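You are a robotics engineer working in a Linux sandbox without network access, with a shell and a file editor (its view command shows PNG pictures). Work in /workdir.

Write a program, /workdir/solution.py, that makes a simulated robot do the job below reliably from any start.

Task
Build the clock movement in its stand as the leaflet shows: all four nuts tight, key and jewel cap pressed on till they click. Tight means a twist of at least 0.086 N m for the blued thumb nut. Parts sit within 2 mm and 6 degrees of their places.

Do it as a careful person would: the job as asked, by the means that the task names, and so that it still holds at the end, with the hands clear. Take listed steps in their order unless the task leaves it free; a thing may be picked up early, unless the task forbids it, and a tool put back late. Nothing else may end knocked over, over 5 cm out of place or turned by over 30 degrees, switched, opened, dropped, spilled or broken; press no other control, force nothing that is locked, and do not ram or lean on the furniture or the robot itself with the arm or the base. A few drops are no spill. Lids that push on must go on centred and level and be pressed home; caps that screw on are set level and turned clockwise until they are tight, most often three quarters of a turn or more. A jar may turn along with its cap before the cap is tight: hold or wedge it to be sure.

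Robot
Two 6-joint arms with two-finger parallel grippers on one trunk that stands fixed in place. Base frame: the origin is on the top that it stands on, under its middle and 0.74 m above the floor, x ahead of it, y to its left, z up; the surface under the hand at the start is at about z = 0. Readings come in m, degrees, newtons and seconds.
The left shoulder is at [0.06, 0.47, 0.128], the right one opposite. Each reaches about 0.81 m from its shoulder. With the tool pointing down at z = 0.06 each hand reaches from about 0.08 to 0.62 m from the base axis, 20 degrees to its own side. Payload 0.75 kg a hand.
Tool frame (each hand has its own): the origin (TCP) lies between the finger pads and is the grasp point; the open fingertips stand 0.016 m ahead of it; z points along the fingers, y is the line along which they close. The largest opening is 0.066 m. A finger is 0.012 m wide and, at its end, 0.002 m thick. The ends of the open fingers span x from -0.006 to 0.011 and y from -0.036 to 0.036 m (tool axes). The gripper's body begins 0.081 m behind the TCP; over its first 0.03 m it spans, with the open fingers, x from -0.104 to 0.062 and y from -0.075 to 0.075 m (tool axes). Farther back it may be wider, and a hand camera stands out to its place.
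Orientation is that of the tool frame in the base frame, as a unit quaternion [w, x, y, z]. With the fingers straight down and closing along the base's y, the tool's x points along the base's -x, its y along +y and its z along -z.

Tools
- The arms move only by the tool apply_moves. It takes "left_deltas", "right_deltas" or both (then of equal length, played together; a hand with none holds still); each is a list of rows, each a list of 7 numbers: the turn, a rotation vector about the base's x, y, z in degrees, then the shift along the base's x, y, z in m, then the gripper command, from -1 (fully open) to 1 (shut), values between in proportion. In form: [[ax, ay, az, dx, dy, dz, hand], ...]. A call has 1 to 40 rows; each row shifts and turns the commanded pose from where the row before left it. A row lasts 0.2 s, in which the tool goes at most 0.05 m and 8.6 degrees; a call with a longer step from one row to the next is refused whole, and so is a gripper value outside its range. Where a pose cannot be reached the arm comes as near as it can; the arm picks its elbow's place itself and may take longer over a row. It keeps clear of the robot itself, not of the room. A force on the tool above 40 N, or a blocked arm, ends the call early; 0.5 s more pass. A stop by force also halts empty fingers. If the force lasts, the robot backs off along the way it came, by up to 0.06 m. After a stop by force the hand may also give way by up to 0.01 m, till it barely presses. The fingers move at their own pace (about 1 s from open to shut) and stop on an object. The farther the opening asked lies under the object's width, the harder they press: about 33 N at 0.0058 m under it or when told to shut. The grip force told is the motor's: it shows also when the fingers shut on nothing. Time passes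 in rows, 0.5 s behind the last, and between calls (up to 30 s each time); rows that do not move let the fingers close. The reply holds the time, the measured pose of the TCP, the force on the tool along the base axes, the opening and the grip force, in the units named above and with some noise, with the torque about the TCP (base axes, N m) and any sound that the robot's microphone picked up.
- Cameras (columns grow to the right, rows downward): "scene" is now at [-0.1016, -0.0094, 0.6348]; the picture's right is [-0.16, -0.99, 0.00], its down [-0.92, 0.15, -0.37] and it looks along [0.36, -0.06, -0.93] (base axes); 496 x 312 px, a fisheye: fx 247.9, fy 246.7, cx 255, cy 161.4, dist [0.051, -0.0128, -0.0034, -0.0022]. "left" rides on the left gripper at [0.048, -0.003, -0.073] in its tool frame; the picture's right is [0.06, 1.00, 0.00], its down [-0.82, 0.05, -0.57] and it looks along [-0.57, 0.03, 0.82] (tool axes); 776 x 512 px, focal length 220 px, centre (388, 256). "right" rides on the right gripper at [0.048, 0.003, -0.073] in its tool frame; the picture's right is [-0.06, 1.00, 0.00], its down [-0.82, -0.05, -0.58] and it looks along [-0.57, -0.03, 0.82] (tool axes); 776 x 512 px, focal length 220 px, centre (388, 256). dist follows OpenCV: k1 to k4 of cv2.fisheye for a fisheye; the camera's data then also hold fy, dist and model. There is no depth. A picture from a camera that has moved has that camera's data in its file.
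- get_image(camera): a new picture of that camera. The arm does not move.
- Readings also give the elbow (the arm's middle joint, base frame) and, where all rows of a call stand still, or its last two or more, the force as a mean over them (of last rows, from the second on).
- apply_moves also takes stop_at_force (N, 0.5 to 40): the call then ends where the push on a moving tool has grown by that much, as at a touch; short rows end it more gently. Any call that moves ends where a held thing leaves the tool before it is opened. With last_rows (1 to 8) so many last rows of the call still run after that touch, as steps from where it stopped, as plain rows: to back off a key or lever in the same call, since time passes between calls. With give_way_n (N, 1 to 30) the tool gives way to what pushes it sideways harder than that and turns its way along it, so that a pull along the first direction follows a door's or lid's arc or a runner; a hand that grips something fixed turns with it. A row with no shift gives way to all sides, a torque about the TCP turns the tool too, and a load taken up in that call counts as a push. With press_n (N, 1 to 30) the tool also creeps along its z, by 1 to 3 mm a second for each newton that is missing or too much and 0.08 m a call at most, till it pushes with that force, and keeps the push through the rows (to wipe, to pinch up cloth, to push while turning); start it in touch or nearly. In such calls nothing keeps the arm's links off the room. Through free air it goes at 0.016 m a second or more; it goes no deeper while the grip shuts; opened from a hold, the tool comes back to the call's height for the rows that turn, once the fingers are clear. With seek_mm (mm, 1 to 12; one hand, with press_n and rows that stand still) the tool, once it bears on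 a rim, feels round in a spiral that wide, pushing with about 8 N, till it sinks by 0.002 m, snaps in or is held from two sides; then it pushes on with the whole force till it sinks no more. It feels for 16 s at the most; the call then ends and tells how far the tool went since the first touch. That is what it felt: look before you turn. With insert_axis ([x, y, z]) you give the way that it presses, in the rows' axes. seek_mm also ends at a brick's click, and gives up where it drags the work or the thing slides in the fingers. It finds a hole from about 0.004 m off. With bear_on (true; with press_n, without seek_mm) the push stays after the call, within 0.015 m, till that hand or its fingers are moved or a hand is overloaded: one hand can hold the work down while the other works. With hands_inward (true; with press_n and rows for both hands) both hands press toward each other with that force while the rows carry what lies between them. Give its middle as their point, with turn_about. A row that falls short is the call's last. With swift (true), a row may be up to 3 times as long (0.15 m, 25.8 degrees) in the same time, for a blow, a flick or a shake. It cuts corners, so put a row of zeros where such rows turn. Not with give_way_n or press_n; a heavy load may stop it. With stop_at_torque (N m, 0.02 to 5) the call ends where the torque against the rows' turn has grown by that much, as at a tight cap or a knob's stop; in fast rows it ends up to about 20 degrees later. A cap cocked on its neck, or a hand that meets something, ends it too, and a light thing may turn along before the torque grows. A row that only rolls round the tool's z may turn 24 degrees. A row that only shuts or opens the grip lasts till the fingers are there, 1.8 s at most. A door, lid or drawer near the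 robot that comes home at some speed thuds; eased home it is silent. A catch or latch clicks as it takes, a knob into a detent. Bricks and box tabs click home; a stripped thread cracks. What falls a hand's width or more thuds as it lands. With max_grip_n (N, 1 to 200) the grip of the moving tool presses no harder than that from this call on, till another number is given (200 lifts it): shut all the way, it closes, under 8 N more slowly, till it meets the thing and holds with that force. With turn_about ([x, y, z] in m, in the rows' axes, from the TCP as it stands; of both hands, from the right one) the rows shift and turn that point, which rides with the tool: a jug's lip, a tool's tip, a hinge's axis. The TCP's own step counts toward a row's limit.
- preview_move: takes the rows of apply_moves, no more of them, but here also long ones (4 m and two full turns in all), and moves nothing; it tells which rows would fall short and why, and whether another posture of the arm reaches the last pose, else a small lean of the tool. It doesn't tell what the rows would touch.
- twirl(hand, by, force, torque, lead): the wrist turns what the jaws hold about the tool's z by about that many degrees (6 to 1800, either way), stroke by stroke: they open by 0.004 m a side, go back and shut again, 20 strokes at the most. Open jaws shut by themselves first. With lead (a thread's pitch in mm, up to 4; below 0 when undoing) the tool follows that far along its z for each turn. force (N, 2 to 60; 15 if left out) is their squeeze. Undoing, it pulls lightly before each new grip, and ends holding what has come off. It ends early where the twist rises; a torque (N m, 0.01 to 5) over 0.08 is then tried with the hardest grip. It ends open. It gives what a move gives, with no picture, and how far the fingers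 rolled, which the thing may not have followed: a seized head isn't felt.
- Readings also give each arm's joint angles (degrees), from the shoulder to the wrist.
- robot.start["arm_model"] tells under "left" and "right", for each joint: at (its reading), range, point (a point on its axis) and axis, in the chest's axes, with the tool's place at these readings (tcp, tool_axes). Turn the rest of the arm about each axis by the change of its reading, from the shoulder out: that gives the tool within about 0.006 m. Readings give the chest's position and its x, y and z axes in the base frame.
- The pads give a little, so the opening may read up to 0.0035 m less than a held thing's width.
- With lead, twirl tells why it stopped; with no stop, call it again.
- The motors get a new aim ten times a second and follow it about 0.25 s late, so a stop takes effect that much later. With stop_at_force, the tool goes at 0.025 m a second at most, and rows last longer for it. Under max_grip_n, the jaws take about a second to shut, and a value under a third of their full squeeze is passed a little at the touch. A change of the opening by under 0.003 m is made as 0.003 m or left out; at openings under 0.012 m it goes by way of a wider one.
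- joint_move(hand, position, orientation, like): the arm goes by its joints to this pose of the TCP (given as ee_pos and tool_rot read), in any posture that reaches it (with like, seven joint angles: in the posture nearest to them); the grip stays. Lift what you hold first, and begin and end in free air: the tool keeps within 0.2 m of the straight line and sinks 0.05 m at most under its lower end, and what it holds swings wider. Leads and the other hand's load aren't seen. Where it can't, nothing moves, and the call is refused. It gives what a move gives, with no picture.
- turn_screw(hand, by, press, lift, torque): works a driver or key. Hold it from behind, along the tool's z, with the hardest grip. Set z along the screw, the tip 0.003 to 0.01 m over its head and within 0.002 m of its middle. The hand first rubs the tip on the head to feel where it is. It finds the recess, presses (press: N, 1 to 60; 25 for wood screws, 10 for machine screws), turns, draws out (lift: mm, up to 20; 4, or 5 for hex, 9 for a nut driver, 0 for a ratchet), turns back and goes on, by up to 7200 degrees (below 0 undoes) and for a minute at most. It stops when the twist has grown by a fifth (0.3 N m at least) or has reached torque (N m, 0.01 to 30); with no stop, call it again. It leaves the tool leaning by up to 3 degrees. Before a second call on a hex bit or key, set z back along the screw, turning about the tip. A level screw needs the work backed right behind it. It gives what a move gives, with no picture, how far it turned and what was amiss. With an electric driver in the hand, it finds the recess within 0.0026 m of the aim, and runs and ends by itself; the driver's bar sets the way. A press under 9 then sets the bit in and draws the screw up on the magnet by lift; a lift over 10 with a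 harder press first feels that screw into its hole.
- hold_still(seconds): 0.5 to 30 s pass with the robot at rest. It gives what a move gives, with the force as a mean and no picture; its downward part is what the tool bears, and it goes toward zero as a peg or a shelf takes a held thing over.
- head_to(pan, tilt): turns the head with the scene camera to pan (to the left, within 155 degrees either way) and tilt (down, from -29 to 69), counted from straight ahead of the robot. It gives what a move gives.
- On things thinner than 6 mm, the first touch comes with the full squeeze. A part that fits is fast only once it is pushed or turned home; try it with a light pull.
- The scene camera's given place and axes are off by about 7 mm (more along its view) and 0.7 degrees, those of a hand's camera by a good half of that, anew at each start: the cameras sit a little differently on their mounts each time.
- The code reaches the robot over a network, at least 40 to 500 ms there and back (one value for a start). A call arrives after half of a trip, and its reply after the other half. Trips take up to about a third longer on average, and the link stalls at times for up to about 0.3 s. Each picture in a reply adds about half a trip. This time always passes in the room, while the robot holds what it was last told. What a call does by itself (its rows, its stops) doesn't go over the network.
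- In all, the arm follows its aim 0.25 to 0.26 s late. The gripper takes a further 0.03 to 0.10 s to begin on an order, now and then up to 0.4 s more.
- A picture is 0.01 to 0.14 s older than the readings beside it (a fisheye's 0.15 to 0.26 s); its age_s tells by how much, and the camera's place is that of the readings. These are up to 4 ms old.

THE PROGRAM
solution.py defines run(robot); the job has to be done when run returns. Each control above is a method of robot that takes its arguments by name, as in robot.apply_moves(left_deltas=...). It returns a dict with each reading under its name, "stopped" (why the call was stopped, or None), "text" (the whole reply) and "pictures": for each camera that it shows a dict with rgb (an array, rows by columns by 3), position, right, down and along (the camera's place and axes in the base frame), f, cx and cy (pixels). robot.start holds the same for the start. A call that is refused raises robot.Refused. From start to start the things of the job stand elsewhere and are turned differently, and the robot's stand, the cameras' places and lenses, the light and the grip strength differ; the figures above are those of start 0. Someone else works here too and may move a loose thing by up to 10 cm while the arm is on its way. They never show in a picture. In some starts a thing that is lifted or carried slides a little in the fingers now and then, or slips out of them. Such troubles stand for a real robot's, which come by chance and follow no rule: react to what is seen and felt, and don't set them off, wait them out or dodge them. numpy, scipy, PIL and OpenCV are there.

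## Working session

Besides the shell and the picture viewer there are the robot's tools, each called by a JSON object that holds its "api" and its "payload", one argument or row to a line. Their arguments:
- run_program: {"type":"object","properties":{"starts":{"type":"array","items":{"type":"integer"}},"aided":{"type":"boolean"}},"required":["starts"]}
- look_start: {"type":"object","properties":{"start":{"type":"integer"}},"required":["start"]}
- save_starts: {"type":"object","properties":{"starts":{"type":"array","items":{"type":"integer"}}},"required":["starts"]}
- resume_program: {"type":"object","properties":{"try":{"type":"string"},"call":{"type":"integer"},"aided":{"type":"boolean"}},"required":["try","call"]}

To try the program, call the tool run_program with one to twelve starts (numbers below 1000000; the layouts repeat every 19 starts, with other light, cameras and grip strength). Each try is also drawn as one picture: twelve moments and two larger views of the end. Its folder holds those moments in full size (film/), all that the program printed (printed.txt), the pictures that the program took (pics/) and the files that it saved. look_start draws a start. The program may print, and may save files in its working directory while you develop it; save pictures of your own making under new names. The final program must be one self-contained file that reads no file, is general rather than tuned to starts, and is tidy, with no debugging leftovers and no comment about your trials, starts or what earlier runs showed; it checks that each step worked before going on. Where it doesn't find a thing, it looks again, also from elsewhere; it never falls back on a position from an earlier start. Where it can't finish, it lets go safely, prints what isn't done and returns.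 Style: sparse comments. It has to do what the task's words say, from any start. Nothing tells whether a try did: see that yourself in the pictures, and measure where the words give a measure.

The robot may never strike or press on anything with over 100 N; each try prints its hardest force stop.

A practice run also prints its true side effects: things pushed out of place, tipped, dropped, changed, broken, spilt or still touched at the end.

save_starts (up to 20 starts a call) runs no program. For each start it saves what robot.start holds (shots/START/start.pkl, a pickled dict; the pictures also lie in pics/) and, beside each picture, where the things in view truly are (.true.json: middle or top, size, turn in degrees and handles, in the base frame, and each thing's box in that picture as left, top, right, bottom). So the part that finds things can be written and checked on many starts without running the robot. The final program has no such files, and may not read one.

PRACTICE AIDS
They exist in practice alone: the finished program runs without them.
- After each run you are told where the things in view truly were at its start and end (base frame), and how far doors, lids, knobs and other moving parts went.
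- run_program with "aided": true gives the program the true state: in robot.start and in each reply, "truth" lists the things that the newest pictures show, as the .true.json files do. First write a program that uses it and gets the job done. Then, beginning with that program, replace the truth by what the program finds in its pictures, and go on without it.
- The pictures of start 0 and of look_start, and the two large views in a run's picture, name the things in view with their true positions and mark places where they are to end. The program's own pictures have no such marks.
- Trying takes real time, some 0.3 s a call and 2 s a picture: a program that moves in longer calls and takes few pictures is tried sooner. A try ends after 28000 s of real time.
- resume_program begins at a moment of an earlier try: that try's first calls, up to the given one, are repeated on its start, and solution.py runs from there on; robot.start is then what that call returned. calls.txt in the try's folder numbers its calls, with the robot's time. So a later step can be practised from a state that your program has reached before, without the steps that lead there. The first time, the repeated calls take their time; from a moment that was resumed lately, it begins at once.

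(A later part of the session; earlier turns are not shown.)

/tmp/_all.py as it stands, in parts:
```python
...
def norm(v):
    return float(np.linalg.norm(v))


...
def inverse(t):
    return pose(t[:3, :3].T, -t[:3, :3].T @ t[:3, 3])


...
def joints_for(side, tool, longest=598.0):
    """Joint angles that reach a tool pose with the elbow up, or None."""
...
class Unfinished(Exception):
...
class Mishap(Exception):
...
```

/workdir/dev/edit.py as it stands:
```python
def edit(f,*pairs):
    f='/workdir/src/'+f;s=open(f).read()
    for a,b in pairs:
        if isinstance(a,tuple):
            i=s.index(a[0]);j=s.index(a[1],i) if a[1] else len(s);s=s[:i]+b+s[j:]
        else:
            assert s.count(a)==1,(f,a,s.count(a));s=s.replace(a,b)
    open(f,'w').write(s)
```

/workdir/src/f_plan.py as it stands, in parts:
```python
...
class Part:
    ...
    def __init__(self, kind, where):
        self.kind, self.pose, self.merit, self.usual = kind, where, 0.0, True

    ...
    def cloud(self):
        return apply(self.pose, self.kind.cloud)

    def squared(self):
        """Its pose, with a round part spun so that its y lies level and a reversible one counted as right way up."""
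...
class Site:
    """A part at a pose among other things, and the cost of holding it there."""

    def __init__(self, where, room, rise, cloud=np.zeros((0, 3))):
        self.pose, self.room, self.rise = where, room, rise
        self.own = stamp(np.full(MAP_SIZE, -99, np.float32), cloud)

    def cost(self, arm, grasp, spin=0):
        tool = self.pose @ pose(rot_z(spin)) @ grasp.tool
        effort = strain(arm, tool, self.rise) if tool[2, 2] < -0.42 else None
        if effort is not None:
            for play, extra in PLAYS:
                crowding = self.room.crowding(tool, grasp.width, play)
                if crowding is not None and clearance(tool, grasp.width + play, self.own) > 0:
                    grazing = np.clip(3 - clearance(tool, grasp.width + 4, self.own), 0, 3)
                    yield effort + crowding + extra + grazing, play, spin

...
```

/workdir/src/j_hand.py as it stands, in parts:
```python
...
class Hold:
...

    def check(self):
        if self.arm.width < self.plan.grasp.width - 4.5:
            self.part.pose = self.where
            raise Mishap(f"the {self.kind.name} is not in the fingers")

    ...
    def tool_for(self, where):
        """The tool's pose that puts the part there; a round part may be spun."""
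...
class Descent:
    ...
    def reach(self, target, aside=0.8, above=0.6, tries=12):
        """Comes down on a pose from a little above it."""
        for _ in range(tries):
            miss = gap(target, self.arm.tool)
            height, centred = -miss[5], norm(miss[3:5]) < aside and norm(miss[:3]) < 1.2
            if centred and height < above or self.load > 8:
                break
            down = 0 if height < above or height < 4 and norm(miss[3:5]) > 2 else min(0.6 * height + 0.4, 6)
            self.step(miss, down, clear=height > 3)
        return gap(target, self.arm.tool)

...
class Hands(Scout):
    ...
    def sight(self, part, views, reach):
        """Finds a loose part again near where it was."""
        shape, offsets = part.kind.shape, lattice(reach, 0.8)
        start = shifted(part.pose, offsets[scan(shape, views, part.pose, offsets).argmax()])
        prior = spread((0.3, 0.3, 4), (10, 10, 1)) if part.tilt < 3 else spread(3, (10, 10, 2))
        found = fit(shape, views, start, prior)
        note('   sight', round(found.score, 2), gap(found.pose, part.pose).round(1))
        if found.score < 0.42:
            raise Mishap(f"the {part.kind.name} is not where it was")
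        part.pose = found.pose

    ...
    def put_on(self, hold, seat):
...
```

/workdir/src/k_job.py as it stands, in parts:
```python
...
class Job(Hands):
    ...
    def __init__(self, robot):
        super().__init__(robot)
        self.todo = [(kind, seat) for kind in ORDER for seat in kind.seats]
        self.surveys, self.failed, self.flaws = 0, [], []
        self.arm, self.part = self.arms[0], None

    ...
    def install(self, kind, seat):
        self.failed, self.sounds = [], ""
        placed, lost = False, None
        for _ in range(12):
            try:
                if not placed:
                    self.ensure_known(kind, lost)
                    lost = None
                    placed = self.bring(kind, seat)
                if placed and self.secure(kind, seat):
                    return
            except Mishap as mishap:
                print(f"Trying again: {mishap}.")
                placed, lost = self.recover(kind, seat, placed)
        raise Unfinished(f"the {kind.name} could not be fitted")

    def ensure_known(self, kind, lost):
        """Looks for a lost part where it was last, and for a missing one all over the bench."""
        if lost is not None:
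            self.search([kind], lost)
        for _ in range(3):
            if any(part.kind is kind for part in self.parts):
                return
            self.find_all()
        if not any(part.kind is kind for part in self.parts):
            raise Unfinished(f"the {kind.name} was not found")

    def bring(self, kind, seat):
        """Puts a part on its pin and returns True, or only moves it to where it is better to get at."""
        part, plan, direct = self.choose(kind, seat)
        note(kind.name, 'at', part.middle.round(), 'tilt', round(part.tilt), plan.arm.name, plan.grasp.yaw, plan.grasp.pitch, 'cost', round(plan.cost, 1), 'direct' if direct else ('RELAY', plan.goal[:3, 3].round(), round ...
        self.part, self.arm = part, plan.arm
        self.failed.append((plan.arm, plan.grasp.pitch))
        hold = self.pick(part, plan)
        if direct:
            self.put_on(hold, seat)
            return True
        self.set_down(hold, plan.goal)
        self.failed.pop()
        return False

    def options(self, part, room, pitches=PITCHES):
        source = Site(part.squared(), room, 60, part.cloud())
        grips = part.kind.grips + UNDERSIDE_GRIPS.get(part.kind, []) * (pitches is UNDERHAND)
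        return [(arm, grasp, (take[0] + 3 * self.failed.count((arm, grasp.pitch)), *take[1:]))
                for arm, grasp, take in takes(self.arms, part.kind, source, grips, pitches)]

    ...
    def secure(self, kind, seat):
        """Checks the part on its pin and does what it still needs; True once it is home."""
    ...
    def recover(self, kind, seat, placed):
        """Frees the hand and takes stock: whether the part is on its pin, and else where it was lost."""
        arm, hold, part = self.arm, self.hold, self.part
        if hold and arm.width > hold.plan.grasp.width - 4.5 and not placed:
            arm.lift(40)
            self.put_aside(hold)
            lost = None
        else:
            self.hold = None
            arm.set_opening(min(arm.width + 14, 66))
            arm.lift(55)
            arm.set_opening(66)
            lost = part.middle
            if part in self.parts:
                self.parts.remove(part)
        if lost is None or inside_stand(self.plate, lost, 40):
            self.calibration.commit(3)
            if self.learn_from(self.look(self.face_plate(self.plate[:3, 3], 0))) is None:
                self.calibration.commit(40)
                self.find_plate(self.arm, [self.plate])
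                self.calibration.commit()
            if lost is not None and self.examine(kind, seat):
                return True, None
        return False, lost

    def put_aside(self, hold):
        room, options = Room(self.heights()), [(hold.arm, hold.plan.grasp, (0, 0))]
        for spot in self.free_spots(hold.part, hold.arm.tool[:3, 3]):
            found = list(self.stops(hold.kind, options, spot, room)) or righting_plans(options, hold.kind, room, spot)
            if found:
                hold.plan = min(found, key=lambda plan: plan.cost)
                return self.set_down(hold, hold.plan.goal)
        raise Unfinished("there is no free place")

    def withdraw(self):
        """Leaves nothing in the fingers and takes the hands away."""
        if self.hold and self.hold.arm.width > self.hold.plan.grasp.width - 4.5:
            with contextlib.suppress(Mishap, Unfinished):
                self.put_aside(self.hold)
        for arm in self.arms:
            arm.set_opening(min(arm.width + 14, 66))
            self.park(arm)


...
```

```bash
cd /workdir; cat src/a_geom.py src/c_arm.py; cat dev/phys.py; cat dev/vw.py
```

```text
import contextlib
import copy
import functools
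import itertools

import cv2
import numpy as np
from scipy.optimize import linear_sum_assignment
from scipy.spatial import ConvexHull
from scipy.spatial.transform import Rotation

UP = np.array([0.0, 0.0, 1.0])
DOWN = np.diag([-1.0, 1.0, -1.0])


def unit(v):
    v = np.asarray(v, float)
    return v / np.maximum(np.linalg.norm(v, axis=-1, keepdims=True), 1e-12)


def norm(v):
    return float(np.linalg.norm(v))


def wrap(angle, period=360.0):
    return (angle + period / 2) % period - period / 2


def turn(degrees):
    return cv2.Rodrigues(np.radians(np.asarray(degrees, float)))[0]


def turn_of(matrix):
    return Rotation.from_matrix(matrix[:3, :3]).as_rotvec(degrees=True)


def rot_x(a):
    c, s = np.cos(np.radians(a)), np.sin(np.radians(a))
    return np.array([[1, 0, 0], [0, c, -s], [0, s, c]])


def rot_y(a):
    c, s = np.cos(np.radians(a)), np.sin(np.radians(a))
    return np.array([[c, 0, s], [0, 1, 0], [-s, 0, c]])


def rot_z(a):
    c, s = np.cos(np.radians(a)), np.sin(np.radians(a))
    return np.array([[c, -s, 0], [s, c, 0], [0, 0, 1]])


def pose(rotation=None, position=(0, 0, 0)):
    t = np.eye(4)
    if rotation is not None:
        t[:3, :3] = rotation
    t[:3, 3] = position
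    return t


def inverse(t):
    return pose(t[:3, :3].T, -t[:3, :3].T @ t[:3, 3])


def apply(t, points):
    return np.asarray(points, float) @ t[:3, :3].T + t[:3, 3]


def nudged(t, step):
    """Turns a pose about its own origin by step[:3] (degrees) and shifts it by step[3:]."""
    return pose(turn(step[:3]) @ t[:3, :3], t[:3, 3] + step[3:])


def shifted(t, offset):
    return pose(t[:3, :3], t[:3, 3] + offset)


def gap(a, b):
    """The step that nudges pose b onto pose a."""
    return np.r_[turn_of(a[:3, :3] @ b[:3, :3].T), a[:3, 3] - b[:3, 3]]


def heading(v):
    return float(np.degrees(np.arctan2(v[1], v[0])))


def angle_between(a, b):
    return float(np.degrees(np.arccos(np.clip(unit(a) @ unit(b), -1, 1))))


def swing(a, b):
    """The smallest rotation that takes direction a to direction b."""
    return turn(unit(np.cross(a, b)) * angle_between(a, b))


def both_halves(axes):
    """Applies a rotation to both halves of a step."""
    return np.kron(np.eye(2), axes[:3, :3])


def lever(arm):
    """Carries a step over to a point that lies arm away."""
    carry = np.eye(6)
    carry[3:, :3] = np.radians(np.cross(np.eye(3), arm)).T
    return carry
JOINT_LOW = np.array([-170, -100, 8, -170, 8, -170])
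JOINT_HIGH = np.array([170, 66, 172, 170, 122, 170])
LENS = {side: pose(Rotation.from_matrix([[-0.06 * side, -0.8163, -0.5745], [0.9982, -0.049 * side, -0.0344 * side],
                                         [0, -0.5755, 0.8178]]).as_matrix(), (47.8, 2.87 * side, -73.1))
        for side in (1, -1)}


def shoulder(side):
    return np.array([60.0, -470.0 * side, 128.0])


def chain(side, q):
    """The tool's pose for six joint angles, with each joint's axis and a point on it."""
    top = shoulder(side)
    base = rot_z(side * q[0])
    upper = base @ rot_y(q[1])
    elbow = top + upper @ [60, 0, 300]
    fore = upper @ rot_y(q[2] - 90)
    wrist = elbow + fore[:, 0] * 300
    rolled = fore @ rot_x(side * q[3])
    hand = rolled @ rot_y(q[4]) @ rot_x(side * q[5])
    axes = np.array([side * UP, base[:, 1], base[:, 1], side * fore[:, 0], rolled[:, 1], side * hand[:, 0]])
    tool = pose(np.c_[-hand[:, 2], hand[:, 1], hand[:, 0]], wrist + 200 * hand[:, 0])
    return tool, axes, np.array([top, top, elbow, wrist, wrist, wrist])


def forward(side, q):
    return chain(side, q)[0]


def joints_for(side, tool, longest=598.0):
    """Joint angles that reach a tool pose with the elbow up, or None."""
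    x, y, z = tool[:3, 3] - 200 * tool[:3, 2] - shoulder(side)
    out, upper = np.hypot(x, y), np.hypot(60, 300)
    span = np.hypot(out, z)
    if not 190 < span < longest:
        return None
    rise = np.arctan2(z, out) + np.arccos((upper ** 2 + span ** 2 - 300 ** 2) / (2 * upper * span))
    dip = np.degrees(np.arctan2(upper * np.sin(rise) - z, out - upper * np.cos(rise)))
    swivel, lean = heading((x, y)), np.degrees(np.arctan2(300, 60) - rise)
    hand = (rot_z(swivel) @ rot_y(dip)).T @ np.c_[tool[:3, 2], tool[:3, 1], -tool[:3, 0]]
    q = np.array([side * swivel, lean, dip + 90 - lean, side * heading((-hand[2, 0], hand[1, 0])),
                  np.degrees(np.arccos(np.clip(hand[0, 0], -1, 1))), side * heading((hand[0, 2], hand[0, 1]))])
    return q if np.all((q > JOINT_LOW) & (q < JOINT_HIGH)) else None


def hand_axes(yaw, pitch=0.0, roll=0.0):
    """Tool axes with the fingers leaning by pitch toward the heading yaw and the camera behind them."""
    return rot_z(yaw) @ rot_y(-pitch) @ rot_x(roll) @ DOWN


class Arm:
    """One arm, moved and read in calibrated coordinates (mm, degrees)."""

    def __init__(self, robot, name, on_reply):
        self.robot, self.name, self.on_reply = robot, name, on_reply
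        self.side = 1 if name == "right" else -1
        self.errors = np.zeros(12)
        self.grip, self.bias, self.looks = -1.0, np.zeros(3), 0
        self.take(robot.start)
        self.axis = -UP

    def take(self, reply):
        w, x, y, z = reply[self.name + "_tool_rot"]
        self.read = pose(Rotation.from_quat([x, y, z, w]).as_matrix(), np.array(reply[self.name + "_ee_pos"]) * 1000)
        self.q = np.delete(reply[self.name + "_joint angles"], 2).astype(float)
        self.width = reply[self.name + "_width"] * 1000
        self.force = np.array(reply[self.name + "_force"])
        self.torque = np.array(reply[self.name + "_torque"])
        self.stopped, self.text = reply.get("stopped"), reply.get("text", "")

    def correction(self, q):
        return forward(self.side, q + self.errors[:6]) @ inverse(forward(self.side, q))

    @property
    def mount_error(self):
        return pose(turn(self.errors[6:9]), self.errors[9:])

    @property
    def lens(self):
        return LENS[self.side] @ self.mount_error

    @property
    def tool(self):
        return self.correction(self.q) @ shifted(self.read, self.bias)

    def place(self, view):
        view.pose = self.correction(view.q) @ view.read @ self.mount_error
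        return view

    def as_read(self, target):
        q = joints_for(self.side, target, 605)
        return shifted(inverse(self.correction(self.q if q is None else q - self.errors[:6])) @ target, -self.bias)

    def call(self, control, **arguments):
        self.on_reply(getattr(self.robot, control)(**arguments))

    def rows(self, steps, **options):
        for first in range(0, len(steps), 40):
            rows = [[*map(float, s[:3]), *(float(v) / 1000 for v in s[3:]), self.grip] for s in steps[first:first + 40]]
            self.call("apply_moves", **{self.name + "_deltas": rows}, **options)
            for step in steps[first:first + 40]:
                self.axis = turn(step[:3]) @ self.axis
            if self.stopped or angle_between(self.axis, self.read[:3, 2]) > 6:
                self.axis = self.read[:3, 2]
            if self.stopped:
                return False
        return True

    def steps_through(self, targets, speed=30.0, turning=8.0):
        steps, last = [], self.read
        for target in map(self.as_read, targets):
            step = gap(target, last)
            n = int(max(norm(step[:3]) / turning, norm(step[3:]) / speed)) + 1
            steps += [step / n] * n
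            last = target
        return steps

    def line(self, *targets, speed=30.0, rest=0, **options):
        return self.rows(self.steps_through(targets, speed) + [np.zeros(6)] * rest, **options)

    def go(self, *targets, speed=30.0, within=7.0):
        """Follows the targets and makes up for the slack that the joints have on the way."""
        free = self.line(*targets, speed=speed)
        for _ in range(2):
            if free and norm(gap(targets[-1], self.tool)[3:]) > within:
                free = self.line(targets[-1], speed=min(speed, 10))
        return free and norm(gap(targets[-1], self.tool)[3:]) < 25

    def lift(self, height, speed=8.0):
        return self.go(self.raised(self.tool, self.tool[2, 3] + height), speed=speed, within=max(height / 3, 4))

    def arc(self, begin, end):
        """Poses along a joint-space path that sinks no lower than its lower end."""
        first, last = (joints_for(self.side, tool, 605) for tool in (begin, end))
        if last is None:
            return [end]
        first = self.q + self.errors[:6] if first is None else first
        n, floor = int(np.abs(last - first).max() / 4) + 1, min(begin[2, 3], end[2, 3])
        path = [forward(self.side, first + (last - first) * (k + 1) / n) for k in range(n)]
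        return [self.raised(tool, floor) for tool in path]

    def raised(self, tool, level):
        """The pose lifted to at least this level, leaning outward as far as the reach demands."""
        if tool[2, 3] >= level:
            return tool
        hinge = unit(np.cross(tool[:3, 3] - shoulder(self.side), UP))
        for lean in range(0, 45, 3):
            lifted = nudged(tool, np.r_[hinge * lean, 0, 0, level - tool[2, 3]])
            if joints_for(self.side, lifted, 588) is not None:
                return lifted
        return shifted(tool, UP * (level - tool[2, 3]))

    def roll(self, angle, pace=22.0, **options):
        """Turns about the commanded tool axis, so that only the last joint moves."""
        n = int(abs(angle) / pace) + 1
        return self.rows([np.r_[self.axis * angle / n, 0, 0, 0]] * n, **options)

    def true_axis(self, angles):
        """Rolls through these joint angles and learns the commanded axis from the tool's wobble."""
        seen = []
        for angle in angles:
            self.roll(self.side * (angle - self.q[5]))
            seen.append(self.read[:3, :3])
        terms = np.vstack([np.c_[np.eye(2), axes[:2, :2]] for axes in seen])
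        wobble = np.linalg.lstsq(terms, np.concatenate([axes[:2, 2] for axes in seen]), rcond=None)[0][2:]
        self.axis = unit(self.axis + seen[-1][:, :2] @ wobble)

    def centre(self, point, aside=0.7, level=1.6):
        for _ in range(10):
            miss = point - self.tool[:3, 3]
            if norm(miss[:2]) < aside and abs(miss[2]) < level:
                break
            self.rows([np.r_[0, 0, 0, miss * [0.6, 0.6, 0.9]], np.zeros(6)])

    def set_opening(self, width, **options):
        self.grip = float(np.clip(1 - width / 33, -1, 1))
        self.rows([np.zeros(6)], **options)

    def look(self):
        view = View(self.robot.get_image(camera=self.name)["pictures"][self.name])
        return self.adopt(view)

    def adopt(self, view):
        view.arm, view.q, view.width = self, self.q, self.width
        view.mask_fingers(self.lens, self.width)
        self.looks += 1
        told = (view.read @ inverse(LENS[self.side]))[:3, 3] - self.read[:3, 3]
        self.bias = self.bias + (told - self.bias) / min(self.looks, 4)
        return self.place(view)
from rig import *
NAMES={'spring barrel':BARREL,'large clock wheel':LARGE,'medium clock wheel':MEDIUM,'small clock wheel':SMALL,'escape wheel':ESCAPE,'pallet anchor':ANCHOR,'brass pillar':PILLAR,'cross bridge':CROSS,'straight bridge':STRAIGHT,'blued thumb nut':NUT,'balance wheel':BALANCE,'ratchet wheel':RATCHET,'jewel cap':CAP,'winding key':KEY}
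def true_pose(t):
    k=NAMES[t['name']];c=np.array(t['centre'])*1000
    R=rot_z(t['yaw'])@rot_x(t['tilt'] if t['tilt']>3 else 0);mid=(k.cloud.min(0)+k.cloud.max(0))/2
    return pose(R,c-R@mid)
def true_parts(things): return [Part(NAMES[t['name']],true_pose(t)) for t in things if t['name'] in NAMES]
def true_ground(things):
    H=np.zeros(MAP_SIZE,np.float32)
    for t in things:
        c=np.array(t['centre'])*1000;s=np.array(t['size'])*500;T=pose(rot_z(t['yaw']),(c[0],c[1],0))
        if 'board' in t['name'] or 'rest' in t['name'] or 'leaflet' in t['name']:
            P=np.array([(x,y,0) for x in np.arange(-s[0],s[0],.7) for y in np.arange(-s[1],s[1],.7)])
            P[:,2]=8 if 'leaflet' not in t['name'] else 265*(1-np.abs(P[:,1])/s[1]);stamp(H,apply(T,P))
    for c,r,h in (((0,0),45,600),((60,470),105,150),((60,-470),105,150)): stamp(H,lattice(r,1.)+[*c,h])
    return H
def calibrated(b,key):
    import os
    f=f'/workdir/dev/cal_{key}.pkl';C=b.calibration
    if os.path.exists(f):
        C.held=pickle.load(open(f,'rb'));C.plate=C.held[1];C.cover=C.held[2]
        for a in b.arms: a.errors=C.held[0][C.columns(a)].copy()
    else: b.calibrate();pickle.dump(C.held,open(f,'wb'))
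SHOTS=[]
def shot(v,items,label='',size=390):
    SHOTS.append(draw(v,items,size=size,label=label))
def flush(name='shots'):
    for i in range(0,len(SHOTS),16): grid(SHOTS[i:i+16],4,f'{name}{i//16}.png')
def told(arm): return ' | '.join(l for l in arm.text.split('\n') if not l.startswith(('left','right','chest','head','time')))
def seated_fit(b,arm,kind,seat,spin=0):
    v=b.look(arm);P=b.learn_from(v);S=b.seat_pose(seat,P)@pose(rot_z(spin));res=[]
    for h in np.arange(-2,seat[3]-seat[2]+1,2.):
        G=fit(kind.shape,[v],shifted(S,UP*h),spread([1,1,5],[.3,.3,1.5]),reaches=(2.5,2,1.5,1.5));res.append((G.score,h,G))
    G=max(res,key=lambda r:r[0])[2];print('  seated',P is not None,round(G.score,2),gap(inverse(S)@G.pose,np.eye(4)).round(1),'others',np.round([r[0] for r in res][::3],2))
    shot(v,[(kind.shape,G.pose)],kind.name);return G
def dev_job(robot,key,done=0):
    b=Hands(robot);record(b);calibrated(b,key)
    things=pickle.load(open(f'/workdir/runs/009_start{key}/log.pkl','rb'))[1];b.parts=true_parts(things);b.ground=true_ground(things)
    steps=[(k,s) for k in ORDER for s in k.seats]
    return b,steps
def choose(b,kind,seat):
    best=[]
    for part in b.parts:
        if part.kind is kind and part.seat is None:
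            room=b.room(part)
            P=plans(b.arms,kind,Site(part.squared(),room,60,part.cloud()),Site(shifted(b.seat_pose(seat),UP*2*bool(kind.crown)),room,70),kind.spins)
            if P: best.append((P[0].cost,part,P[0]))
    return min(best,key=lambda k:k[0])[1:]
def mark(b,part,seat):
    part.seat=seat;part.pose=b.seat_pose(seat);b.built=b.built.joined(part.kind.shape,seat[:3],.5*(part.kind in (CROSS,STRAIGHT,NUT)))
def resumed(robot,key,n):
    b=Hands(robot);record(b);calibrated(b,key)
    things=pickle.load(open(f'/workdir/runs/009_start{key}/log.pkl','rb'))[1];b.parts=true_parts(things);b.ground=true_ground(things)
    steps=[(k,s) for k in ORDER for s in k.seats]
    for kind,seat in steps[:n]: mark(b,choose(b,kind,seat)[0],seat)
    return b,steps[n:]
def quiet(*keep):
    import load
    load.note=lambda *w: print(*w) if w[0].strip() in keep else None
from phys import *
def logof(run): return pickle.load(open(f'/workdir/runs/{run}/log.pkl','rb'))[0]
if __name__=='__main__':
    L=logof(sys.argv[1]);r=float(sys.argv[2]);ims=[]
    for n in sys.argv[3:]:
        e=L[int(n)-1];v=view_of(e);P=apply(v.arm.tool,[3,0,15+r*.35]);ims.append(zoom(v,P,r,420,n))
    grid(ims,3,'/workdir/v/a.png')
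```

```bash
cd /workdir; cat src/g_map.py; sed -n 1,140p src/b_vision.py
```

```text
MAT, WOOD, GLARE, STEEL, BRASS, BLUE, RED, UNSEEN = range(8)
CELL, BOARD_TOP = 2, 8.0
LEVELS = np.array([2, 5, 8, 11, 14, 17, 20, 24, 28, 32, 36, 40, 44])
GRID = np.dstack(np.meshgrid(*(np.arange(n // CELL) * CELL + low for n, low in zip(MAP_SIZE, MAP_ORIGIN)), [0], indexing="ij"))
FIXED = np.maximum.reduce([height * (np.linalg.norm(GRID - middle, axis=2) < radius) for middle, radius, height in (
    ((0, 0, 0), 52, 25), ((-5, 0, 0), 40, 600), *(((60, y, 0), *size) for y in (-470, 470) for size in ((108, 45), (75, 190))))]).astype(np.float32)


def chroma(rgb):
    logs = np.log(cv2.GaussianBlur(rgb.astype(np.float32), (0, 0), 0.7) + 8)
    return logs[..., 0] - logs[..., 1], logs[..., 2] - logs[..., 1], logs[..., 1]


def mat_colour(views):
    """The green mat's chroma, as one camera renders it."""
    red, blue, light = (np.concatenate(part) for part in zip(*(chroma(view.rgb[:200:3, ::3]) for view in views)))
    mat = (light > 4) & (red < np.percentile(red[light > 4], 8) + 0.07)
    for _ in range(2):
        colour = np.median(red[mat]), np.median(blue[mat])
        mat = (light > 4) & (np.abs(red - colour[0]) < 0.06) & (np.abs(blue - colour[1]) < 0.06)
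    return colour


def materials(view, mat):
    red, blue, light = chroma(view.rgb)
    red, blue, coded = red - mat[0], blue - mat[1], np.clip(light * 40, 0, 255).astype(np.uint8)
    even = cv2.absdiff(coded, cv2.medianBlur(coded, 15)) < 11
    pale = even & (blue > -0.34) & (red < 0.5)
    tests = {UNSEEN: view.blocked > 0, MAT: even & (np.abs(red) < 0.085) & (np.abs(blue) < 0.1),
             WOOD: pale & (red > 0.2) & (blue < -0.06), GLARE: pale & (view.rgb[..., 0] > 245),
             BLUE: blue > 0.3, RED: red > 0.55, BRASS: blue < -0.34}
    return np.select(list(tests.values()), list(tests), STEEL).astype(np.uint8)


def disc(diameter):
    return cv2.getStructuringElement(cv2.MORPH_ELLIPSE, (int(diameter / CELL) | 1,) * 2)


def covered(view, points, margin=0):
    """The pixels within the hull of these points."""
    mask = np.zeros_like(view.blocked)
    ahead = points[apply(inverse(view.pose), points)[:, 2] > 5]
    if len(ahead):
        cv2.fillConvexPoly(mask, cv2.convexHull(view.project(ahead).clip(-9000, 9000).round().astype(np.int32)), 1)
    return cv2.dilate(mask, np.ones((2 * margin + 1,) * 2)) > 0


def vote(views, masks, z):
    """The share of the views in which each cell of the level z falls on the mask, and their weight."""
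    total = np.zeros((*MAP_SIZE // CELL, 2), np.float32)
    for view, mask in zip(views, masks):
        lens = np.array([[view.f, 0, view.centre[0]], [0, view.f, view.centre[1]], [0, 0, 1]])
        spread_out = np.c_[[0, CELL, 0], [CELL, 0, 0], np.r_[MAP_ORIGIN, z] - view.pose[:3, 3]]
        total += cv2.warpPerspective(np.dstack([mask * view.trust, view.trust]).astype(np.float32), lens @ view.pose[:3, :3].T @ spread_out,
                                     total.shape[1::-1], flags=cv2.INTER_LINEAR | cv2.WARP_INVERSE_MAP)
    return total[..., 0] / (total[..., 1] + 1e-3), total[..., 1]


def coarse_cells(points):
    return tuple(at // CELL for at in cells(points))


def fine(coarse):
    return np.kron(coarse, np.ones((CELL, CELL))).astype(np.float32)


def inside(where, half):
    return (np.abs(apply(inverse(where), GRID)[..., :2]) < half).all(2)


def silhouette(view, points):
    """The window of the picture round these points, and their mask in it."""
    uv = view.project(points).round().astype(int)
    low, high = np.clip(uv.min(0) - 9, 0, view.size - 1), np.clip(uv.max(0) + 10, 1, view.size)
    uv = uv[((uv >= low) & (uv < high)).all(1)] - low
    mask = np.zeros((high - low)[::-1], np.uint8)
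    mask[uv[:, 1], uv[:, 0]] = 1
    return np.s_[low[1]:high[1], low[0]:high[0]], cv2.morphologyEx(mask, cv2.MORPH_CLOSE, np.ones((3, 3)))


class Layout:
    """What a round of views tells of the bench: boards, tall things, and small things standing about."""

    def __init__(self, views, plate, earlier=None):
        self.views, self.plate = views, plate
        self.taken = (FIXED > 0) | inside(plate, (90, 52))
        for view in views:
            self.prepare(view)
        self.boards = earlier.boards if earlier else self.find_boards()
        self.floor = sum((inside(*board) for board in self.boards), 0 * FIXED).clip(0, 1) * BOARD_TOP
        self.tall = earlier.tall if earlier else self.find_tall()
        self.shunned = cv2.dilate(np.maximum(self.tall, FIXED), disc(14)) > 0
        for view in views:
            self.mark_oddities(view)

    def add(self, view):
        self.prepare(view)
        self.mark_oddities(view)
        self.views.append(view)

    def prepare(self, view):
        view.materials = materials(view, view.arm.mat)
        far = np.linalg.norm(view.on_mat() - view.pose[:3, 3], axis=2)
        usable = view.blocked == 0
        for corners in (((-89, -51, -PLATE_TOP), (89, 51, 2)), ((-74, -42, 0), (74, 42, 58))):
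            usable &= ~covered(view, apply(self.plate, box_points(*corners, 20)))
        view.trust = (np.clip((400 - far) / 170, 0, 1) ** 2 * usable).astype(np.float16)

    def share(self, kinds, z):
        return vote(self.views, [np.isin(view.materials, kinds) for view in self.views], z)

    def level(self, points):
        return self.floor[coarse_cells(points)]

    def find_boards(self):
        wood, weight = self.share((WOOD, GLARE), BOARD_TOP)
        grain = self.share((WOOD,), BOARD_TOP)[0]
        bare = (self.share((MAT,), BOARD_TOP)[0] > 0.25) | (weight < 0.05) | self.taken
        count, labels = cv2.connectedComponents(cv2.morphologyEx((~bare).astype(np.uint8), cv2.MORPH_OPEN, disc(62)))
        boards = []
        for area in (labels == k for k in range(1, count)):
            middle, size, angle = cv2.minAreaRect(GRID[area][:, :2].astype(np.float32))
            if wood[area].mean() > 0.5 and grain[area].mean() > 0.15 and max(size) < 250:
                boards.append((pose(rot_z(angle), (*middle, 0)), np.array(size) / 2 + 0.5))
        return boards

    def find_tall(self):
        """The leaflets, as slopes that rise from where the mat ends."""
        hidden = np.uint8((self.share((MAT,), 0)[0] < 0.2) & (self.floor == 0) & ~self.taken & (GRID[..., 0] > 300))
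        hidden = cv2.dilate(hidden & cv2.dilate(cv2.morphologyEx(hidden, cv2.MORPH_OPEN, disc(70)), disc(24)), disc(8))
        return np.minimum(cv2.distanceTransform(hidden, cv2.DIST_L2, 5) * CELL * 2.8, 275)

    def mark_oddities(self, view):
        """Marks the pixels that are neither mat nor board."""
        view.odd = view.materials > MAT
        for where, half in self.boards:
            outer = covered(view, apply(where, box_points((*-half - 2, 0), (*half + 2, BOARD_TOP), 20)), 2)
            inner = covered(view, apply(where, box_points((*-half + 5, BOARD_TOP), (*half - 5, BOARD_TOP), 20)))
            view.odd &= ~outer | (view.materials > GLARE)
            view.trust[outer & ~inner & (view.materials < BRASS)] *= 0.05
        view.trust[self.shunned[coarse_cells(view.on_mat())]] = 0

    def explain(self, part):
        for view in self.views:
            if apply(inverse(view.pose), part.middle)[2] > 50:
                window, mask = silhouette(view, part.cloud())
                view.trust[window][cv2.dilate(mask, np.ones((9, 9))) > 0] = 0

    def carve(self):
        """For each level, the cells that most views see as odd."""
        masks = [cv2.dilate(view.odd.astype(np.uint8), np.ones((3, 3))) for view in self.views]
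        free = ~self.taken & ~self.shunned
        shares = [vote(self.views, masks, z) for z in LEVELS]
        return np.array([(share > 0.62) & (weight > 0.4) & free & (z > self.floor) for z, (share, weight) in zip(LEVELS, shares)])

    def spots(self):
        """Where things seem to stand, the bulkiest first."""
        filled = self.carve()
        bulk = cv2.GaussianBlur((filled * np.exp(-LEVELS / 30)[:, None, None]).sum(0), (0, 0), 3.0)
        bulk += 1e-9 * np.arange(bulk.size).reshape(bulk.shape)
        peaks = (bulk >= cv2.dilate(bulk, disc(22))) & (bulk > 0.3) & inside(pose(None, (300, 0, 0)), (310, 540)) & ~self.shunned
        return list(GRID[peaks][np.argsort(-bulk[peaks])].astype(float))

    def ground(self):
        """The heights of all that has not been explained as a part."""
        filled = self.carve()
        rooted = np.cumprod(filled | (LEVELS[:, None, None] <= self.floor), axis=0) * filled
        things = (rooted * LEVELS[:, None, None]).max(0)
        things = np.where(things > self.floor + 4, np.minimum(things + 3, 15), 0)
        return np.maximum(self.bare(), fine(things))

    def bare(self):
        return fine(np.maximum.reduce([self.floor, self.tall, FIXED]))
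COLOUR_MIX = np.float32([[0.35, 0.45, 0.2], [0.8, -0.8, 0], [0.35, 0.35, -0.7]])


class Shape:
    """Edge samples and occluding solids of a rigid thing, in mm."""

    def __init__(self, spacing=1.2):
        self.spacing = spacing
        self.rows = np.zeros((0, 16))
        self.solids = np.zeros((0, 7))

    def _add(self, points, tangent, outward, side=0, radius=0, sign=0, weight=1, face=(0, 0, 0)):
        n = len(points)
        columns = [points, np.broadcast_to(tangent, (n, 3)), np.broadcast_to(outward, (n, 3))]
        columns += [np.broadcast_to(v, (n,))[:, None] for v in (side, radius, sign, weight)]
        self.rows = np.vstack([self.rows, np.hstack(columns + [np.broadcast_to(face, (n, 3))])])
        return self

    def ring(self, radius, z, at=(0, 0), arc=(0, 360), upright=False, **kind):
        n = max(3, int(np.radians(arc[1] - arc[0]) * max(radius, 2.5) / self.spacing + 0.37))
        a = np.radians(arc[0] + (arc[1] - arc[0]) * (np.arange(n) + 0.5) / n)
        out = np.c_[np.cos(a), np.sin(a), 0 * a]
        points, tangent = out * radius + [at[0], at[1], z], np.cross(UP, out)
        order = [0, 2, 1] if upright else [0, 1, 2]
        return self._add(points[:, order], tangent[:, order], out[:, order], **kind)

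    def line(self, a, b, outward, **kind):
        a, b = np.array(a, float), np.array(b, float)
        n = max(1, int(norm(b - a) / self.spacing + 0.37))
        points = a + (b - a) * ((np.arange(n) + 0.5) / n)[:, None]
        return self._add(points, unit(b - a), np.array(outward, float), **kind)

    def wall(self, radius, z0, z1, at=(0, 0), **kind):
        for side in (-1, 1):
            self.line((*at, z0), (*at, z1), UP, side=side, radius=radius, **kind)
        return self

    def solid(self, radius, z0, z1, at=(0, 0), bore=-1, upright=False):
        self.solids = np.vstack([self.solids, [*at, radius, bore, z0, z1, upright]])
        return self

    def joined(self, other, offset, weight=0.0):
        both = Shape(self.spacing)
        rows, solids = other.rows.copy(), other.solids.copy()
        rows[:, :3] += offset
        rows[:, 12] *= weight
        for s in solids:
            x, y, z = np.array(offset)[[0, 2, 1]] if s[6] else offset
            s[[0, 1, 4, 5]] += x, y, z, z
        both.rows = np.vstack([self.rows, rows]) if weight else self.rows
        both.solids = np.vstack([self.solids, solids])
        return both

    def cloud(self):
        """Points all over the solids' surfaces, about a millimetre apart."""
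        parts = []
        for x, y, radius, _, z0, z1, upright in self.solids:
            n = int(2 * np.pi * radius) + 1
            rim = np.c_[np.cos(np.arange(n) * 2 * np.pi / n), np.sin(np.arange(n) * 2 * np.pi / n), np.zeros(n)] * radius
            layers = [lattice(radius, 1.0) + UP * z for z in (z0, z1)] + [rim + UP * z for z in np.linspace(z0, z1, int(z1 - z0) + 2)]
            parts.append((np.vstack(layers) + [x, y, 0])[:, [0, 2, 1] if upright else [0, 1, 2]])
        return np.vstack(parts)

    def hides(self, points, eye, margin=-0.08):
        hidden = np.zeros(len(points), bool)
        for upright, order in ((0, [0, 1, 2]), (1, [0, 2, 1])):
            s = self.solids[self.solids[:, 6] == upright]
            if not len(s):
                continue
            p = points[:, order]
            d = eye[order] - p
            dz = np.where(np.abs(d[:, 2:]) < 1e-6, 1e-6, d[:, 2:])
            t0, t1 = (s[:, 4] - margin - p[:, 2:]) / dz, (s[:, 5] + margin - p[:, 2:]) / dz
            lo, hi = np.clip(np.minimum(t0, t1), 0, 1), np.clip(np.maximum(t0, t1), 0, 1)
            x, y = p[:, :1] - s[:, 0], p[:, 1:2] - s[:, 1]
            dx, dy = d[:, :1], d[:, 1:2]
            t = np.clip(-(x * dx + y * dy) / (dx * dx + dy * dy + 1e-9), lo, hi)
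            near, first, last = (np.hypot(x + k * dx, y + k * dy) for k in (t, lo, hi))
            hidden |= ((hi > lo) & (near < s[:, 2] + margin) & (np.maximum(first, last) > s[:, 3] - margin)).any(1)
        return hidden

    def seen_from(self, eye):
        """Sample points and their outward directions, with silhouettes placed for this eye."""
        points, outward = self.rows[:, :3].copy(), self.rows[:, 6:9].copy()
        wall = self.rows[:, 9] != 0
        d = eye[:2] - points[wall, :2]
        radius = self.rows[wall, 10]
        spread = np.arccos(np.minimum(radius / np.maximum(np.hypot(*d.T), 1e-6), 1))
        a = np.arctan2(d[:, 1], d[:, 0]) + self.rows[wall, 9] * spread
        outward[wall] = np.c_[np.cos(a), np.sin(a), 0 * a]
        points[wall] += outward[wall] * radius[:, None]
        return points, outward


def sample(image, uv):
    flat = uv.reshape(uv.shape[0], -1, 2).astype(np.float32)
    values = cv2.remap(image, flat, None, cv2.INTER_LINEAR, borderMode=cv2.BORDER_REPLICATE)
    return values.reshape(uv.shape[:-1] + image.shape[2:])


@functools.lru_cache(14)
def gradients(view):
    colour = cv2.GaussianBlur(cv2.transform(view.rgb.astype(np.float32), COLOUR_MIX), (0, 0), 0.6)
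    return [cv2.Scharr(colour, -1, k, 1 - k).astype(np.int16) for k in (1, 0)]


class View:
    """A hand camera's picture."""

    def __init__(self, picture):
        self.rgb = picture["rgb"][:400].copy()
        self.f = picture["f"]
        self.centre = np.array([picture["cx"], picture["cy"]]) - 0.5
        self.size = np.array(self.rgb.shape[1::-1])
        axes = np.c_[picture["right"], picture["down"], picture["along"]]
        self.read = pose(Rotation.from_matrix(axes).as_matrix(), np.array(picture["position"]) * 1000)
        self.pose = self.read
        self.blocked = np.zeros(self.rgb.shape[:2], np.uint8)
        self.level = cv2.blur(cv2.transform(self.rgb, COLOUR_MIX[:1]), (7, 7))

    def mask_fingers(self, lens, width):
        for side in (-1, 1):
            corners = np.array(FINGER_OUTLINE) * [1, side, 1] + [0, side * width / 2, 0]
            uv = self.pixels(apply(inverse(lens), corners))
            below = [[uv[-1, 0], 2000], [uv[0, 0], 2000]]
            cv2.fillPoly(self.blocked, [np.vstack([uv, below]).round().astype(np.int32)], 1)
        self.blocked = cv2.dilate(self.blocked, np.ones((5, 5)))

    def altered(self, where, blocked):
        other = copy.copy(self)
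        other.pose, other.blocked = where, blocked
        other.__dict__.pop("edge_maps", None)
        return other

    def without(self, points):
        """The same view with whatever these points cover left out."""
        cover = np.zeros_like(self.blocked)
        cv2.fillConvexPoly(cover, cv2.convexHull(self.project(points).clip(-2000, 2000).astype(np.int32)), 1)
        return self.altered(self.pose, self.blocked | cv2.dilate(cover, np.ones((7, 7))))
```

```bash
cd /workdir/dev; python - <<'E'
from edit import edit
edit('f_plan.py',
('''    def __init__(self, where, room, rise, cloud=np.zeros((0, 3))):
        self.pose, self.room, self.rise = where, room, rise
''','''    def __init__(self, where, room, rise, cloud=np.zeros((0, 3)), care=1):
        self.pose, self.room, self.rise, self.care = where, room, rise, care
'''),
('yield effort + crowding + extra + grazing, play, spin','yield effort + crowding + extra + self.care * grazing, play, spin'))
edit('j_hand.py',
('''    def check(self):
        if self.arm.width < self.plan.grasp.width - 4.5:
''','''    @property
    def firm(self):
        return self.arm.width > self.plan.grasp.width - 4.5

    @property
    def grasp(self):
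        """The grasp as it has turned out."""
        actual = copy.copy(self.plan.grasp)
        actual.tool = inverse(self.pose)
        return actual

    def check(self):
        if not self.firm:
'''),
('''        for _ in range(tries):
            miss = gap(target, self.arm.tool)
            height, centred = -miss[5], norm(miss[3:5]) < aside and norm(miss[:3]) < 1.2
''','''        for attempt in range(tries):
            miss, play = gap(target, self.arm.tool), max(1, attempt / 6)
            height, centred = -miss[5], norm(miss[3:5]) < aside * play and norm(miss[:3]) < 1.2 * play
'''),
('if found.score < 0.42:','if found.score < min(0.42, part.merit - 0.08):'),
)
edit('f_plan.py',('self.kind, self.pose, self.merit, self.usual = kind, where, 0.0, True','self.kind, self.pose, self.merit, self.usual = kind, where, 0.5, True'))
edit('k_job.py',
('Site(part.squared(), room, 60, part.cloud())','Site(part.squared(), room, 60, part.cloud(), 3 if part.kind is ANCHOR else 1)'),
(('        placed, lost = False, None\n','    def ensure_known'),'''        placed, lost, upset = False, None, False
        for _ in range(14):
            try:
                if upset:
                    placed, lost = self.recover(kind, seat, placed)
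                    upset = False
                if not placed:
                    self.ensure_known(kind, lost)
                    lost = None
                    placed = self.bring(kind, seat)
                if placed and self.secure(kind, seat):
                    return
            except Mishap as mishap:
                print(f"Trying again: {mishap}.")
                upset = True
        raise Unfinished(f"the {kind.name} could not be fitted")

'''),
('''        if direct:
            self.put_on(hold, seat)
''','''        if joints_for(plan.arm.side, hold.tool_for(plan.goal)) is None:
            raise Mishap(f"the {kind.name} has turned in the fingers")
        if direct:
            self.put_on(hold, seat)
'''),
('if hold and arm.width > hold.plan.grasp.width - 4.5 and not placed:','if hold and hold.firm and not placed:'),
('if self.hold and self.hold.arm.width > self.hold.plan.grasp.width - 4.5:','if self.hold and self.hold.firm:'),
('[(hold.arm, hold.plan.grasp, (0, 0))]','[(hold.arm, hold.grasp, (0, 0))]'),
)
E
grep -n "identify\|PRINT" /workdir/runs/029_start13/notes.txt | cut -c1-330; sed -n 140,290p /workdir/src/b_vision.py; cat /workdir/dev/rig.py
```

```text
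1:[248s 59p] identify 45 19 [('cross bridge', array([ 362., -101.,   22.]), 0, np.float64(0.49))] -> [('cross bridge', array([ 363., -102.,   21.]), 0, np.float64(0.63))]
7:[268s 62p] PRINT Trying again: the spring barrel is not in the fingers.
12:[305s 75p] identify 18 0 [('spring barrel', array([140., -98.,  12.]), 172, np.float64(0.39))] -> []
13:[311s 75p] identify 16 0 [] -> []
14:[441s 117p] identify 45 16 [('medium wheel', array([48., 77., 19.]), 0, np.float64(0.48)), ('spring barrel', array([140., -99.,  12.]), 178, np.float64(0.45)), ('cross bridge', array([ 362., -102.,   23.]), 0, np.float64(0.44)), ('pillar', array([116., -43.,   5.]), 88, np.float64(0.44))] -> [('medium wheel', array([49., 77.,
15:[464s 117p] identify 32 0 [] -> []
16:[587s 156p] identify 48 18 [('spring barrel', array([139., -99.,  12.]), 178, np.float64(0.47)), ('pillar', array([115., -42.,   5.]), 90, np.float64(0.46))] -> [('pillar', array([115., -40.,   2.]), 91, np.float64(0.42))]
17:[608s 156p] identify 35 0 [] -> []
18:[717s 194p] identify 45 18 [('pillar', array([115., -40.,   4.]), 90, np.float64(0.45)), ('spring barrel', array([139., -99.,  11.]), 178, np.float64(0.44))] -> [('pillar', array([115., -40.,   1.]), 90, np.float64(0.46))]
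19:[742s 194p] identify 34 0 [] -> []
20:[746s 194p] PRINT Stopped: the spring barrel was not found. Not done: spring barrel, large wheel, medium wheel, small wheel, escape wheel, pallet anchor, pillar, pillar, pillar, pillar, cross bridge, straight bridge, thumb nut, thumb nut, thumb nut, thumb nut, balance wheel, ratchet wheel, jewel cap, winding key.

    def edge_maps(self):
        """Edge clarity for eight directions of the normal, widened by a pixel or two."""
        dx, dy = (slope.astype(np.float32) / 32 for slope in gradients(self))
        ones = np.ones((1, 3), np.float32)
        xx, xy, yy = (cv2.GaussianBlur(cv2.transform(p, ones), (3, 3), 0.6) for p in (dx * dx, dx * dy, dy * dy))
        half, maps = (1.5 + np.float32(0.035) * self.level) ** 2, []
        for a in np.arange(8) * np.pi / 8:
            c, s = float(np.cos(a)), float(np.sin(a))
            across = np.maximum(c * c * xx + 2 * c * s * xy + s * s * yy, 0)
            net = np.maximum(np.sqrt(across) - 1.5 * np.sqrt(np.maximum(xx + yy - across, 0)), 0) ** 2
            clarity = (255 * net / (net + half)).astype(np.uint8) * (1 - self.blocked)
            maps.append(cv2.GaussianBlur(clarity, (0, 0), 0.8))
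        return np.array(maps)

    def pixels(self, in_camera):
        return in_camera[..., :2] / np.maximum(in_camera[..., 2:], 1.0) * self.f + self.centre

    def project(self, points):
        return self.pixels(apply(inverse(self.pose), points))

    def rays(self, uv):
        flat = (np.asarray(uv, float) - self.centre) / self.f
        return np.concatenate([flat, np.ones_like(flat[..., :1])], -1) @ self.pose[:3, :3].T

    def on_level(self, uv, z):
        ray = self.rays(uv)
        return self.pose[:3, 3] + ray * ((z - self.pose[2, 3]) / np.minimum(ray[..., 2:], -1e-3))

    def on_mat(self):
        return self.on_level(np.dstack(np.meshgrid(*map(np.arange, self.size))), 0)

    def clear(self, uv):
        inside = np.all((uv > 2) & (uv < self.size - 3), -1)
        at = np.clip(uv + 0.5, 0, self.size - 1).astype(int)
        return inside & (self.blocked[at[..., 1], at[..., 0]] == 0)

    def outline(self, shape, where, eye=None):
        """The visible edge samples: index, point in the camera's frame, pixel and outward pixel normal."""
        to_camera = inverse(self.pose if eye is None else eye) @ where
        origin = inverse(to_camera)[:3, 3]
        points, outward = shape.seen_from(origin)
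        seen = apply(to_camera, points)
        uv = self.pixels(seen)
        along = self.pixels(apply(to_camera, points + 0.1 * shape.rows[:, 3:6])) - uv
        away = self.pixels(apply(to_camera, points + 0.1 * outward)) - uv
        normal = unit(along[:, ::-1] * [1, -1])
        normal *= np.where((normal * away).sum(1) < 0, -1, 1)[:, None]
        length = np.linalg.norm(along, axis=1) * 10 * seen[:, 2] / self.f
        facing = (shape.rows[:, 13:] * (origin - points)).sum(1) >= 0
        keep = np.flatnonzero(self.clear(uv) & facing & (seen[:, 2] > 15) & (length > 0.15))
        keep = keep[~shape.hides(points[keep], origin)]
        weight = shape.rows[keep, 12] * np.minimum(length[keep], 1)
        return keep, seen[keep], uv[keep], normal[keep], weight

    def strength(self, uv, normal, sign):
        """How clearly an edge with this normal runs through each pixel, from 0 to 1, and its raw slope."""
        tangent = normal[..., ::-1] * [1, -1]
        gx, gy = (sum(sample(slope, uv + k * tangent) for k in (-1, 0, 1)) / 96 for slope in gradients(self))
        across = gx * normal[..., :1] + gy * normal[..., 1:]
        slope = np.linalg.norm(across, axis=-1)
        askew = np.linalg.norm(gx * tangent[..., :1] + gy * tangent[..., 1:], axis=-1)
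        net = np.maximum(slope - askew, 0) * np.where(sign * across[..., 0] > 0, 0.15, 1)
        half = 1.5 + 0.035 * sample(self.level, uv)
        return net ** 2 / (net ** 2 + half ** 2), slope

    def nearest_edges(self, uv, normal, sign, reach):
        steps = np.arange(-np.ceil(reach) - 1, np.ceil(reach) + 1.1, 0.5)
        line = uv[:, None] + steps[:, None] * normal[:, None]
        clarity, slope = self.strength(line, normal[:, None], sign[:, None])
        left, mid, right = slope[:, :-4], slope[:, 2:-2], slope[:, 4:]
        peak = (mid >= slope[:, 1:-3]) & (mid > slope[:, 3:-1]) & self.clear(line[:, 2:-2])
        offset = steps[2:-2] + np.clip(0.5 * (left - right) / np.minimum(left - 2 * mid + right, -1e-3), -0.5, 0.5)
        merit = peak * clarity[:, 2:-2] * mid ** 0.5 * np.exp(-(offset / reach) ** 2 * 1.5)
        at = np.arange(len(uv)), merit.argmax(1)
        return offset[at], (peak * clarity[:, 2:-2])[at]


class Fit:
    def __init__(self, where, info, score, seen):
        self.pose, self.info, self.score, self.seen = where, info, score, seen


def fit(shape, views, where, prior=None, centre=None, reaches=(5, 3.5, 2.5, 2, 1.5, 1.5)):
    """Moves a shape's pose onto the edges in the views; prior is an information matrix about centre."""
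    centre = where if centre is None else centre
    prior = np.eye(6) * 1e-4 if prior is None else prior
    info, score, seen = prior, 0.0, 0.0
    for reach in reaches:
        slopes, offsets, weights, counts = [], [], [], []
        for view in views:
            keep, points, uv, normal, weight = view.outline(shape, where)
            if not len(keep):
                continue
            offset, clarity = view.nearest_edges(uv, normal, shape.rows[keep, 11], reach)
            depth = points[:, 2:]
            pull = np.c_[normal, -(normal * points[:, :2]).sum(1, keepdims=True) / depth] * view.f / depth
            pull = pull @ view.pose[:3, :3].T
            arm = apply(view.pose, points) - where[:3, 3]
            slopes.append(np.c_[np.radians(np.cross(arm, pull)), pull])
            offsets.append(offset)
            weights.append(weight * clarity)
            counts.append(weight)
        if not slopes:
            return Fit(where, prior, 0.0, 0.0)
        slopes, offsets, weights, counts = map(np.concatenate, (slopes, offsets, weights, counts))
        drift, step, scale = gap(where, centre), np.zeros(6), 0.35 * reach
        for _ in range(4):
            w = weights / (1 + ((offsets - slopes @ step) / scale) ** 2) / (scale + 0.3) ** 2
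            info = slopes.T @ (slopes * w[:, None]) + prior
            step = np.linalg.solve(info, slopes.T @ (w * offsets) - prior @ drift)
        where = nudged(where, step)
        seen = counts.sum() / shape.rows[:, 12].sum()
        score = (weights * np.exp(-((offsets - slopes @ step) / 1.0) ** 2)).sum() / counts.sum()
    return Fit(where, info, score, seen)


def scan(shape, views, where, offsets):
    """A quick edge score of the shape shifted by each of the offsets."""
    total, count = np.zeros(len(offsets)), 1e-6
    for view in views:
        _, _, uv, normal, weight = view.outline(shape, where)
        if weight.sum() < 0.15 * shape.rows[:, 12].sum():
            continue
        uv, normal, weight = (values[::len(uv) // 150 + 1] for values in (uv, normal, weight))
        moved = view.project(where[:3, 3] + offsets) - view.project(where[:3, 3])
        u, v = ((np.int32(uv[:, k] * 8 + 4) + np.int32(moved[:, k, None] * 8)) >> 3 for k in (0, 1))
        direction = np.int32(np.round(np.arctan2(normal[:, 1], normal[:, 0]) * 8 / np.pi)) % 8
        rows, columns = view.blocked.shape
        at = (direction * rows + v.clip(0, rows - 1)) * columns + u.clip(0, columns - 1)
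        total += view.edge_maps.take(at) @ np.float32(weight / 255)
        count += weight.sum()
    return total / count


def lattice(radius, step):
    k = np.arange(-(radius // step), radius // step + 1) * step
    points = np.array([(x, y, 0) for x in k for y in k], float)
    return points[np.hypot(points[:, 0], points[:, 1]) <= radius]


def spread(turns, shifts, axes=np.eye(3)):
    """The information matrix of independent errors (degrees, mm) along the given axes."""
    info = np.zeros((6, 6))
    info[:3, :3] = axes @ np.diag(1 / (np.ones(3) * turns) ** 2) @ axes.T
    info[3:, 3:] = axes @ np.diag(1 / (np.ones(3) * shifts) ** 2) @ axes.T
    return info
import sys;sys.path.insert(0,'/workdir/dev')
from load import *
class Rig:
    def __init__(s,robot,known=True):
        s.robot=robot;s.arms=[Arm(robot,n,s.reply) for n in('right','left')];s.R,s.L=s.arms;s.log=[]
        if known:
            s.R.errors=np.array([0.85,0.38,-0.85,-2.78,1.11,2.94,0.06,-0.29,0.19,-0.95,2.92,6.75])
            s.L.errors=np.array([-1.3,-0.14,0.2,1.45,1.84,1.6,0.2,0.1,-0.22,-0.12,0.06,-1.54])
    def reply(s,r):
        s.last=r
        for a in s.arms:a.take(r)
    def pic(s,a,tag=''):
        r=s.robot.get_image(camera=a.name);s.truth=r.get('truth')
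        s.log.append(dict(tag=tag,arm=a.name,pic=r['pictures'][a.name],truth=r.get('truth'),state={b.name:dict(q=b.q,read=b.read,width=b.width,errors=b.errors.copy()) for b in s.arms}))
        v=View(r['pictures'][a.name]);v.arm,v.q,v.width=a,a.q,a.width
        return a.place(v)
    def save(s): pickle.dump(s.log,open('log.pkl','wb'))
class Fake:
    def __init__(s,name,st):
        s.a=Arm.__new__(Arm);a=s.a;a.name=name;a.side=1 if name=='right' else -1;a.bias=np.zeros(3);a.looks=0;a.__dict__.update(st)
def arm_of(e,name=None):
    name=name or e['arm'];return Fake(name,e['state'][name]).a
def view_of(e):
    a=arm_of(e);v=View(e['pic']);v.arm,v.q,v.width=a,a.q,a.width
    return a.place(v)
def aim(a,P,R,d,row=150):
    u=a.lens[:3,:3]@unit([0,(row-256)/220,1])
    return pose(R,np.array(P,float)-R@(a.lens[:3,3]+d*u))
LOG=[]
def record(b):
    """log every hand picture of a Bench"""
    def look(s):
        r=s.robot.get_image(camera=s.name);p=dict(r['pictures'][s.name]);b.truth=r.get('truth')
        v=s.adopt(View(p));p['rgb']=cv2.imencode('.png',p['rgb'][:400])[1]
        LOG.append(dict(tag=getattr(b,'tag',''),arm=s.name,pic=p,truth=r.get('truth'),plate=b.plate.copy(),state={a.name:dict(q=a.q,read=a.read,width=a.width,errors=a.errors.copy()) for a in b.arms}))
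        v.index=len(LOG)-1
        return v
    Arm.look=look
def save_log(extra=None): pickle.dump((LOG,extra),open('log.pkl','wb'))
def view_of(e,errors=None):
    a=arm_of(e);p=dict(e['pic'])
    if errors is not None: a.errors=errors[e['arm']]
    if p['rgb'].ndim<3: p['rgb']=cv2.imdecode(p['rgb'],1)
    return a.adopt(View(p))
def zoom(v,P,r,size=380,label='',gamma=.8):
    c=v.project(np.array(P,float));d=apply(inverse(v.pose),P)[2];R=r*v.f/d;s=size/(2*R)
    M=np.array([[s,0,-(c[0]-R)*s],[0,s,-(c[1]-R)*s]]);im=cv2.warpAffine(v.rgb[...,::-1].copy(),M,(size,size),flags=cv2.INTER_CUBIC)
    im=(255*(im/255.)**gamma).astype(np.uint8);cv2.putText(im,label,(3,14),0,0.5,(0,0,255));return im
```

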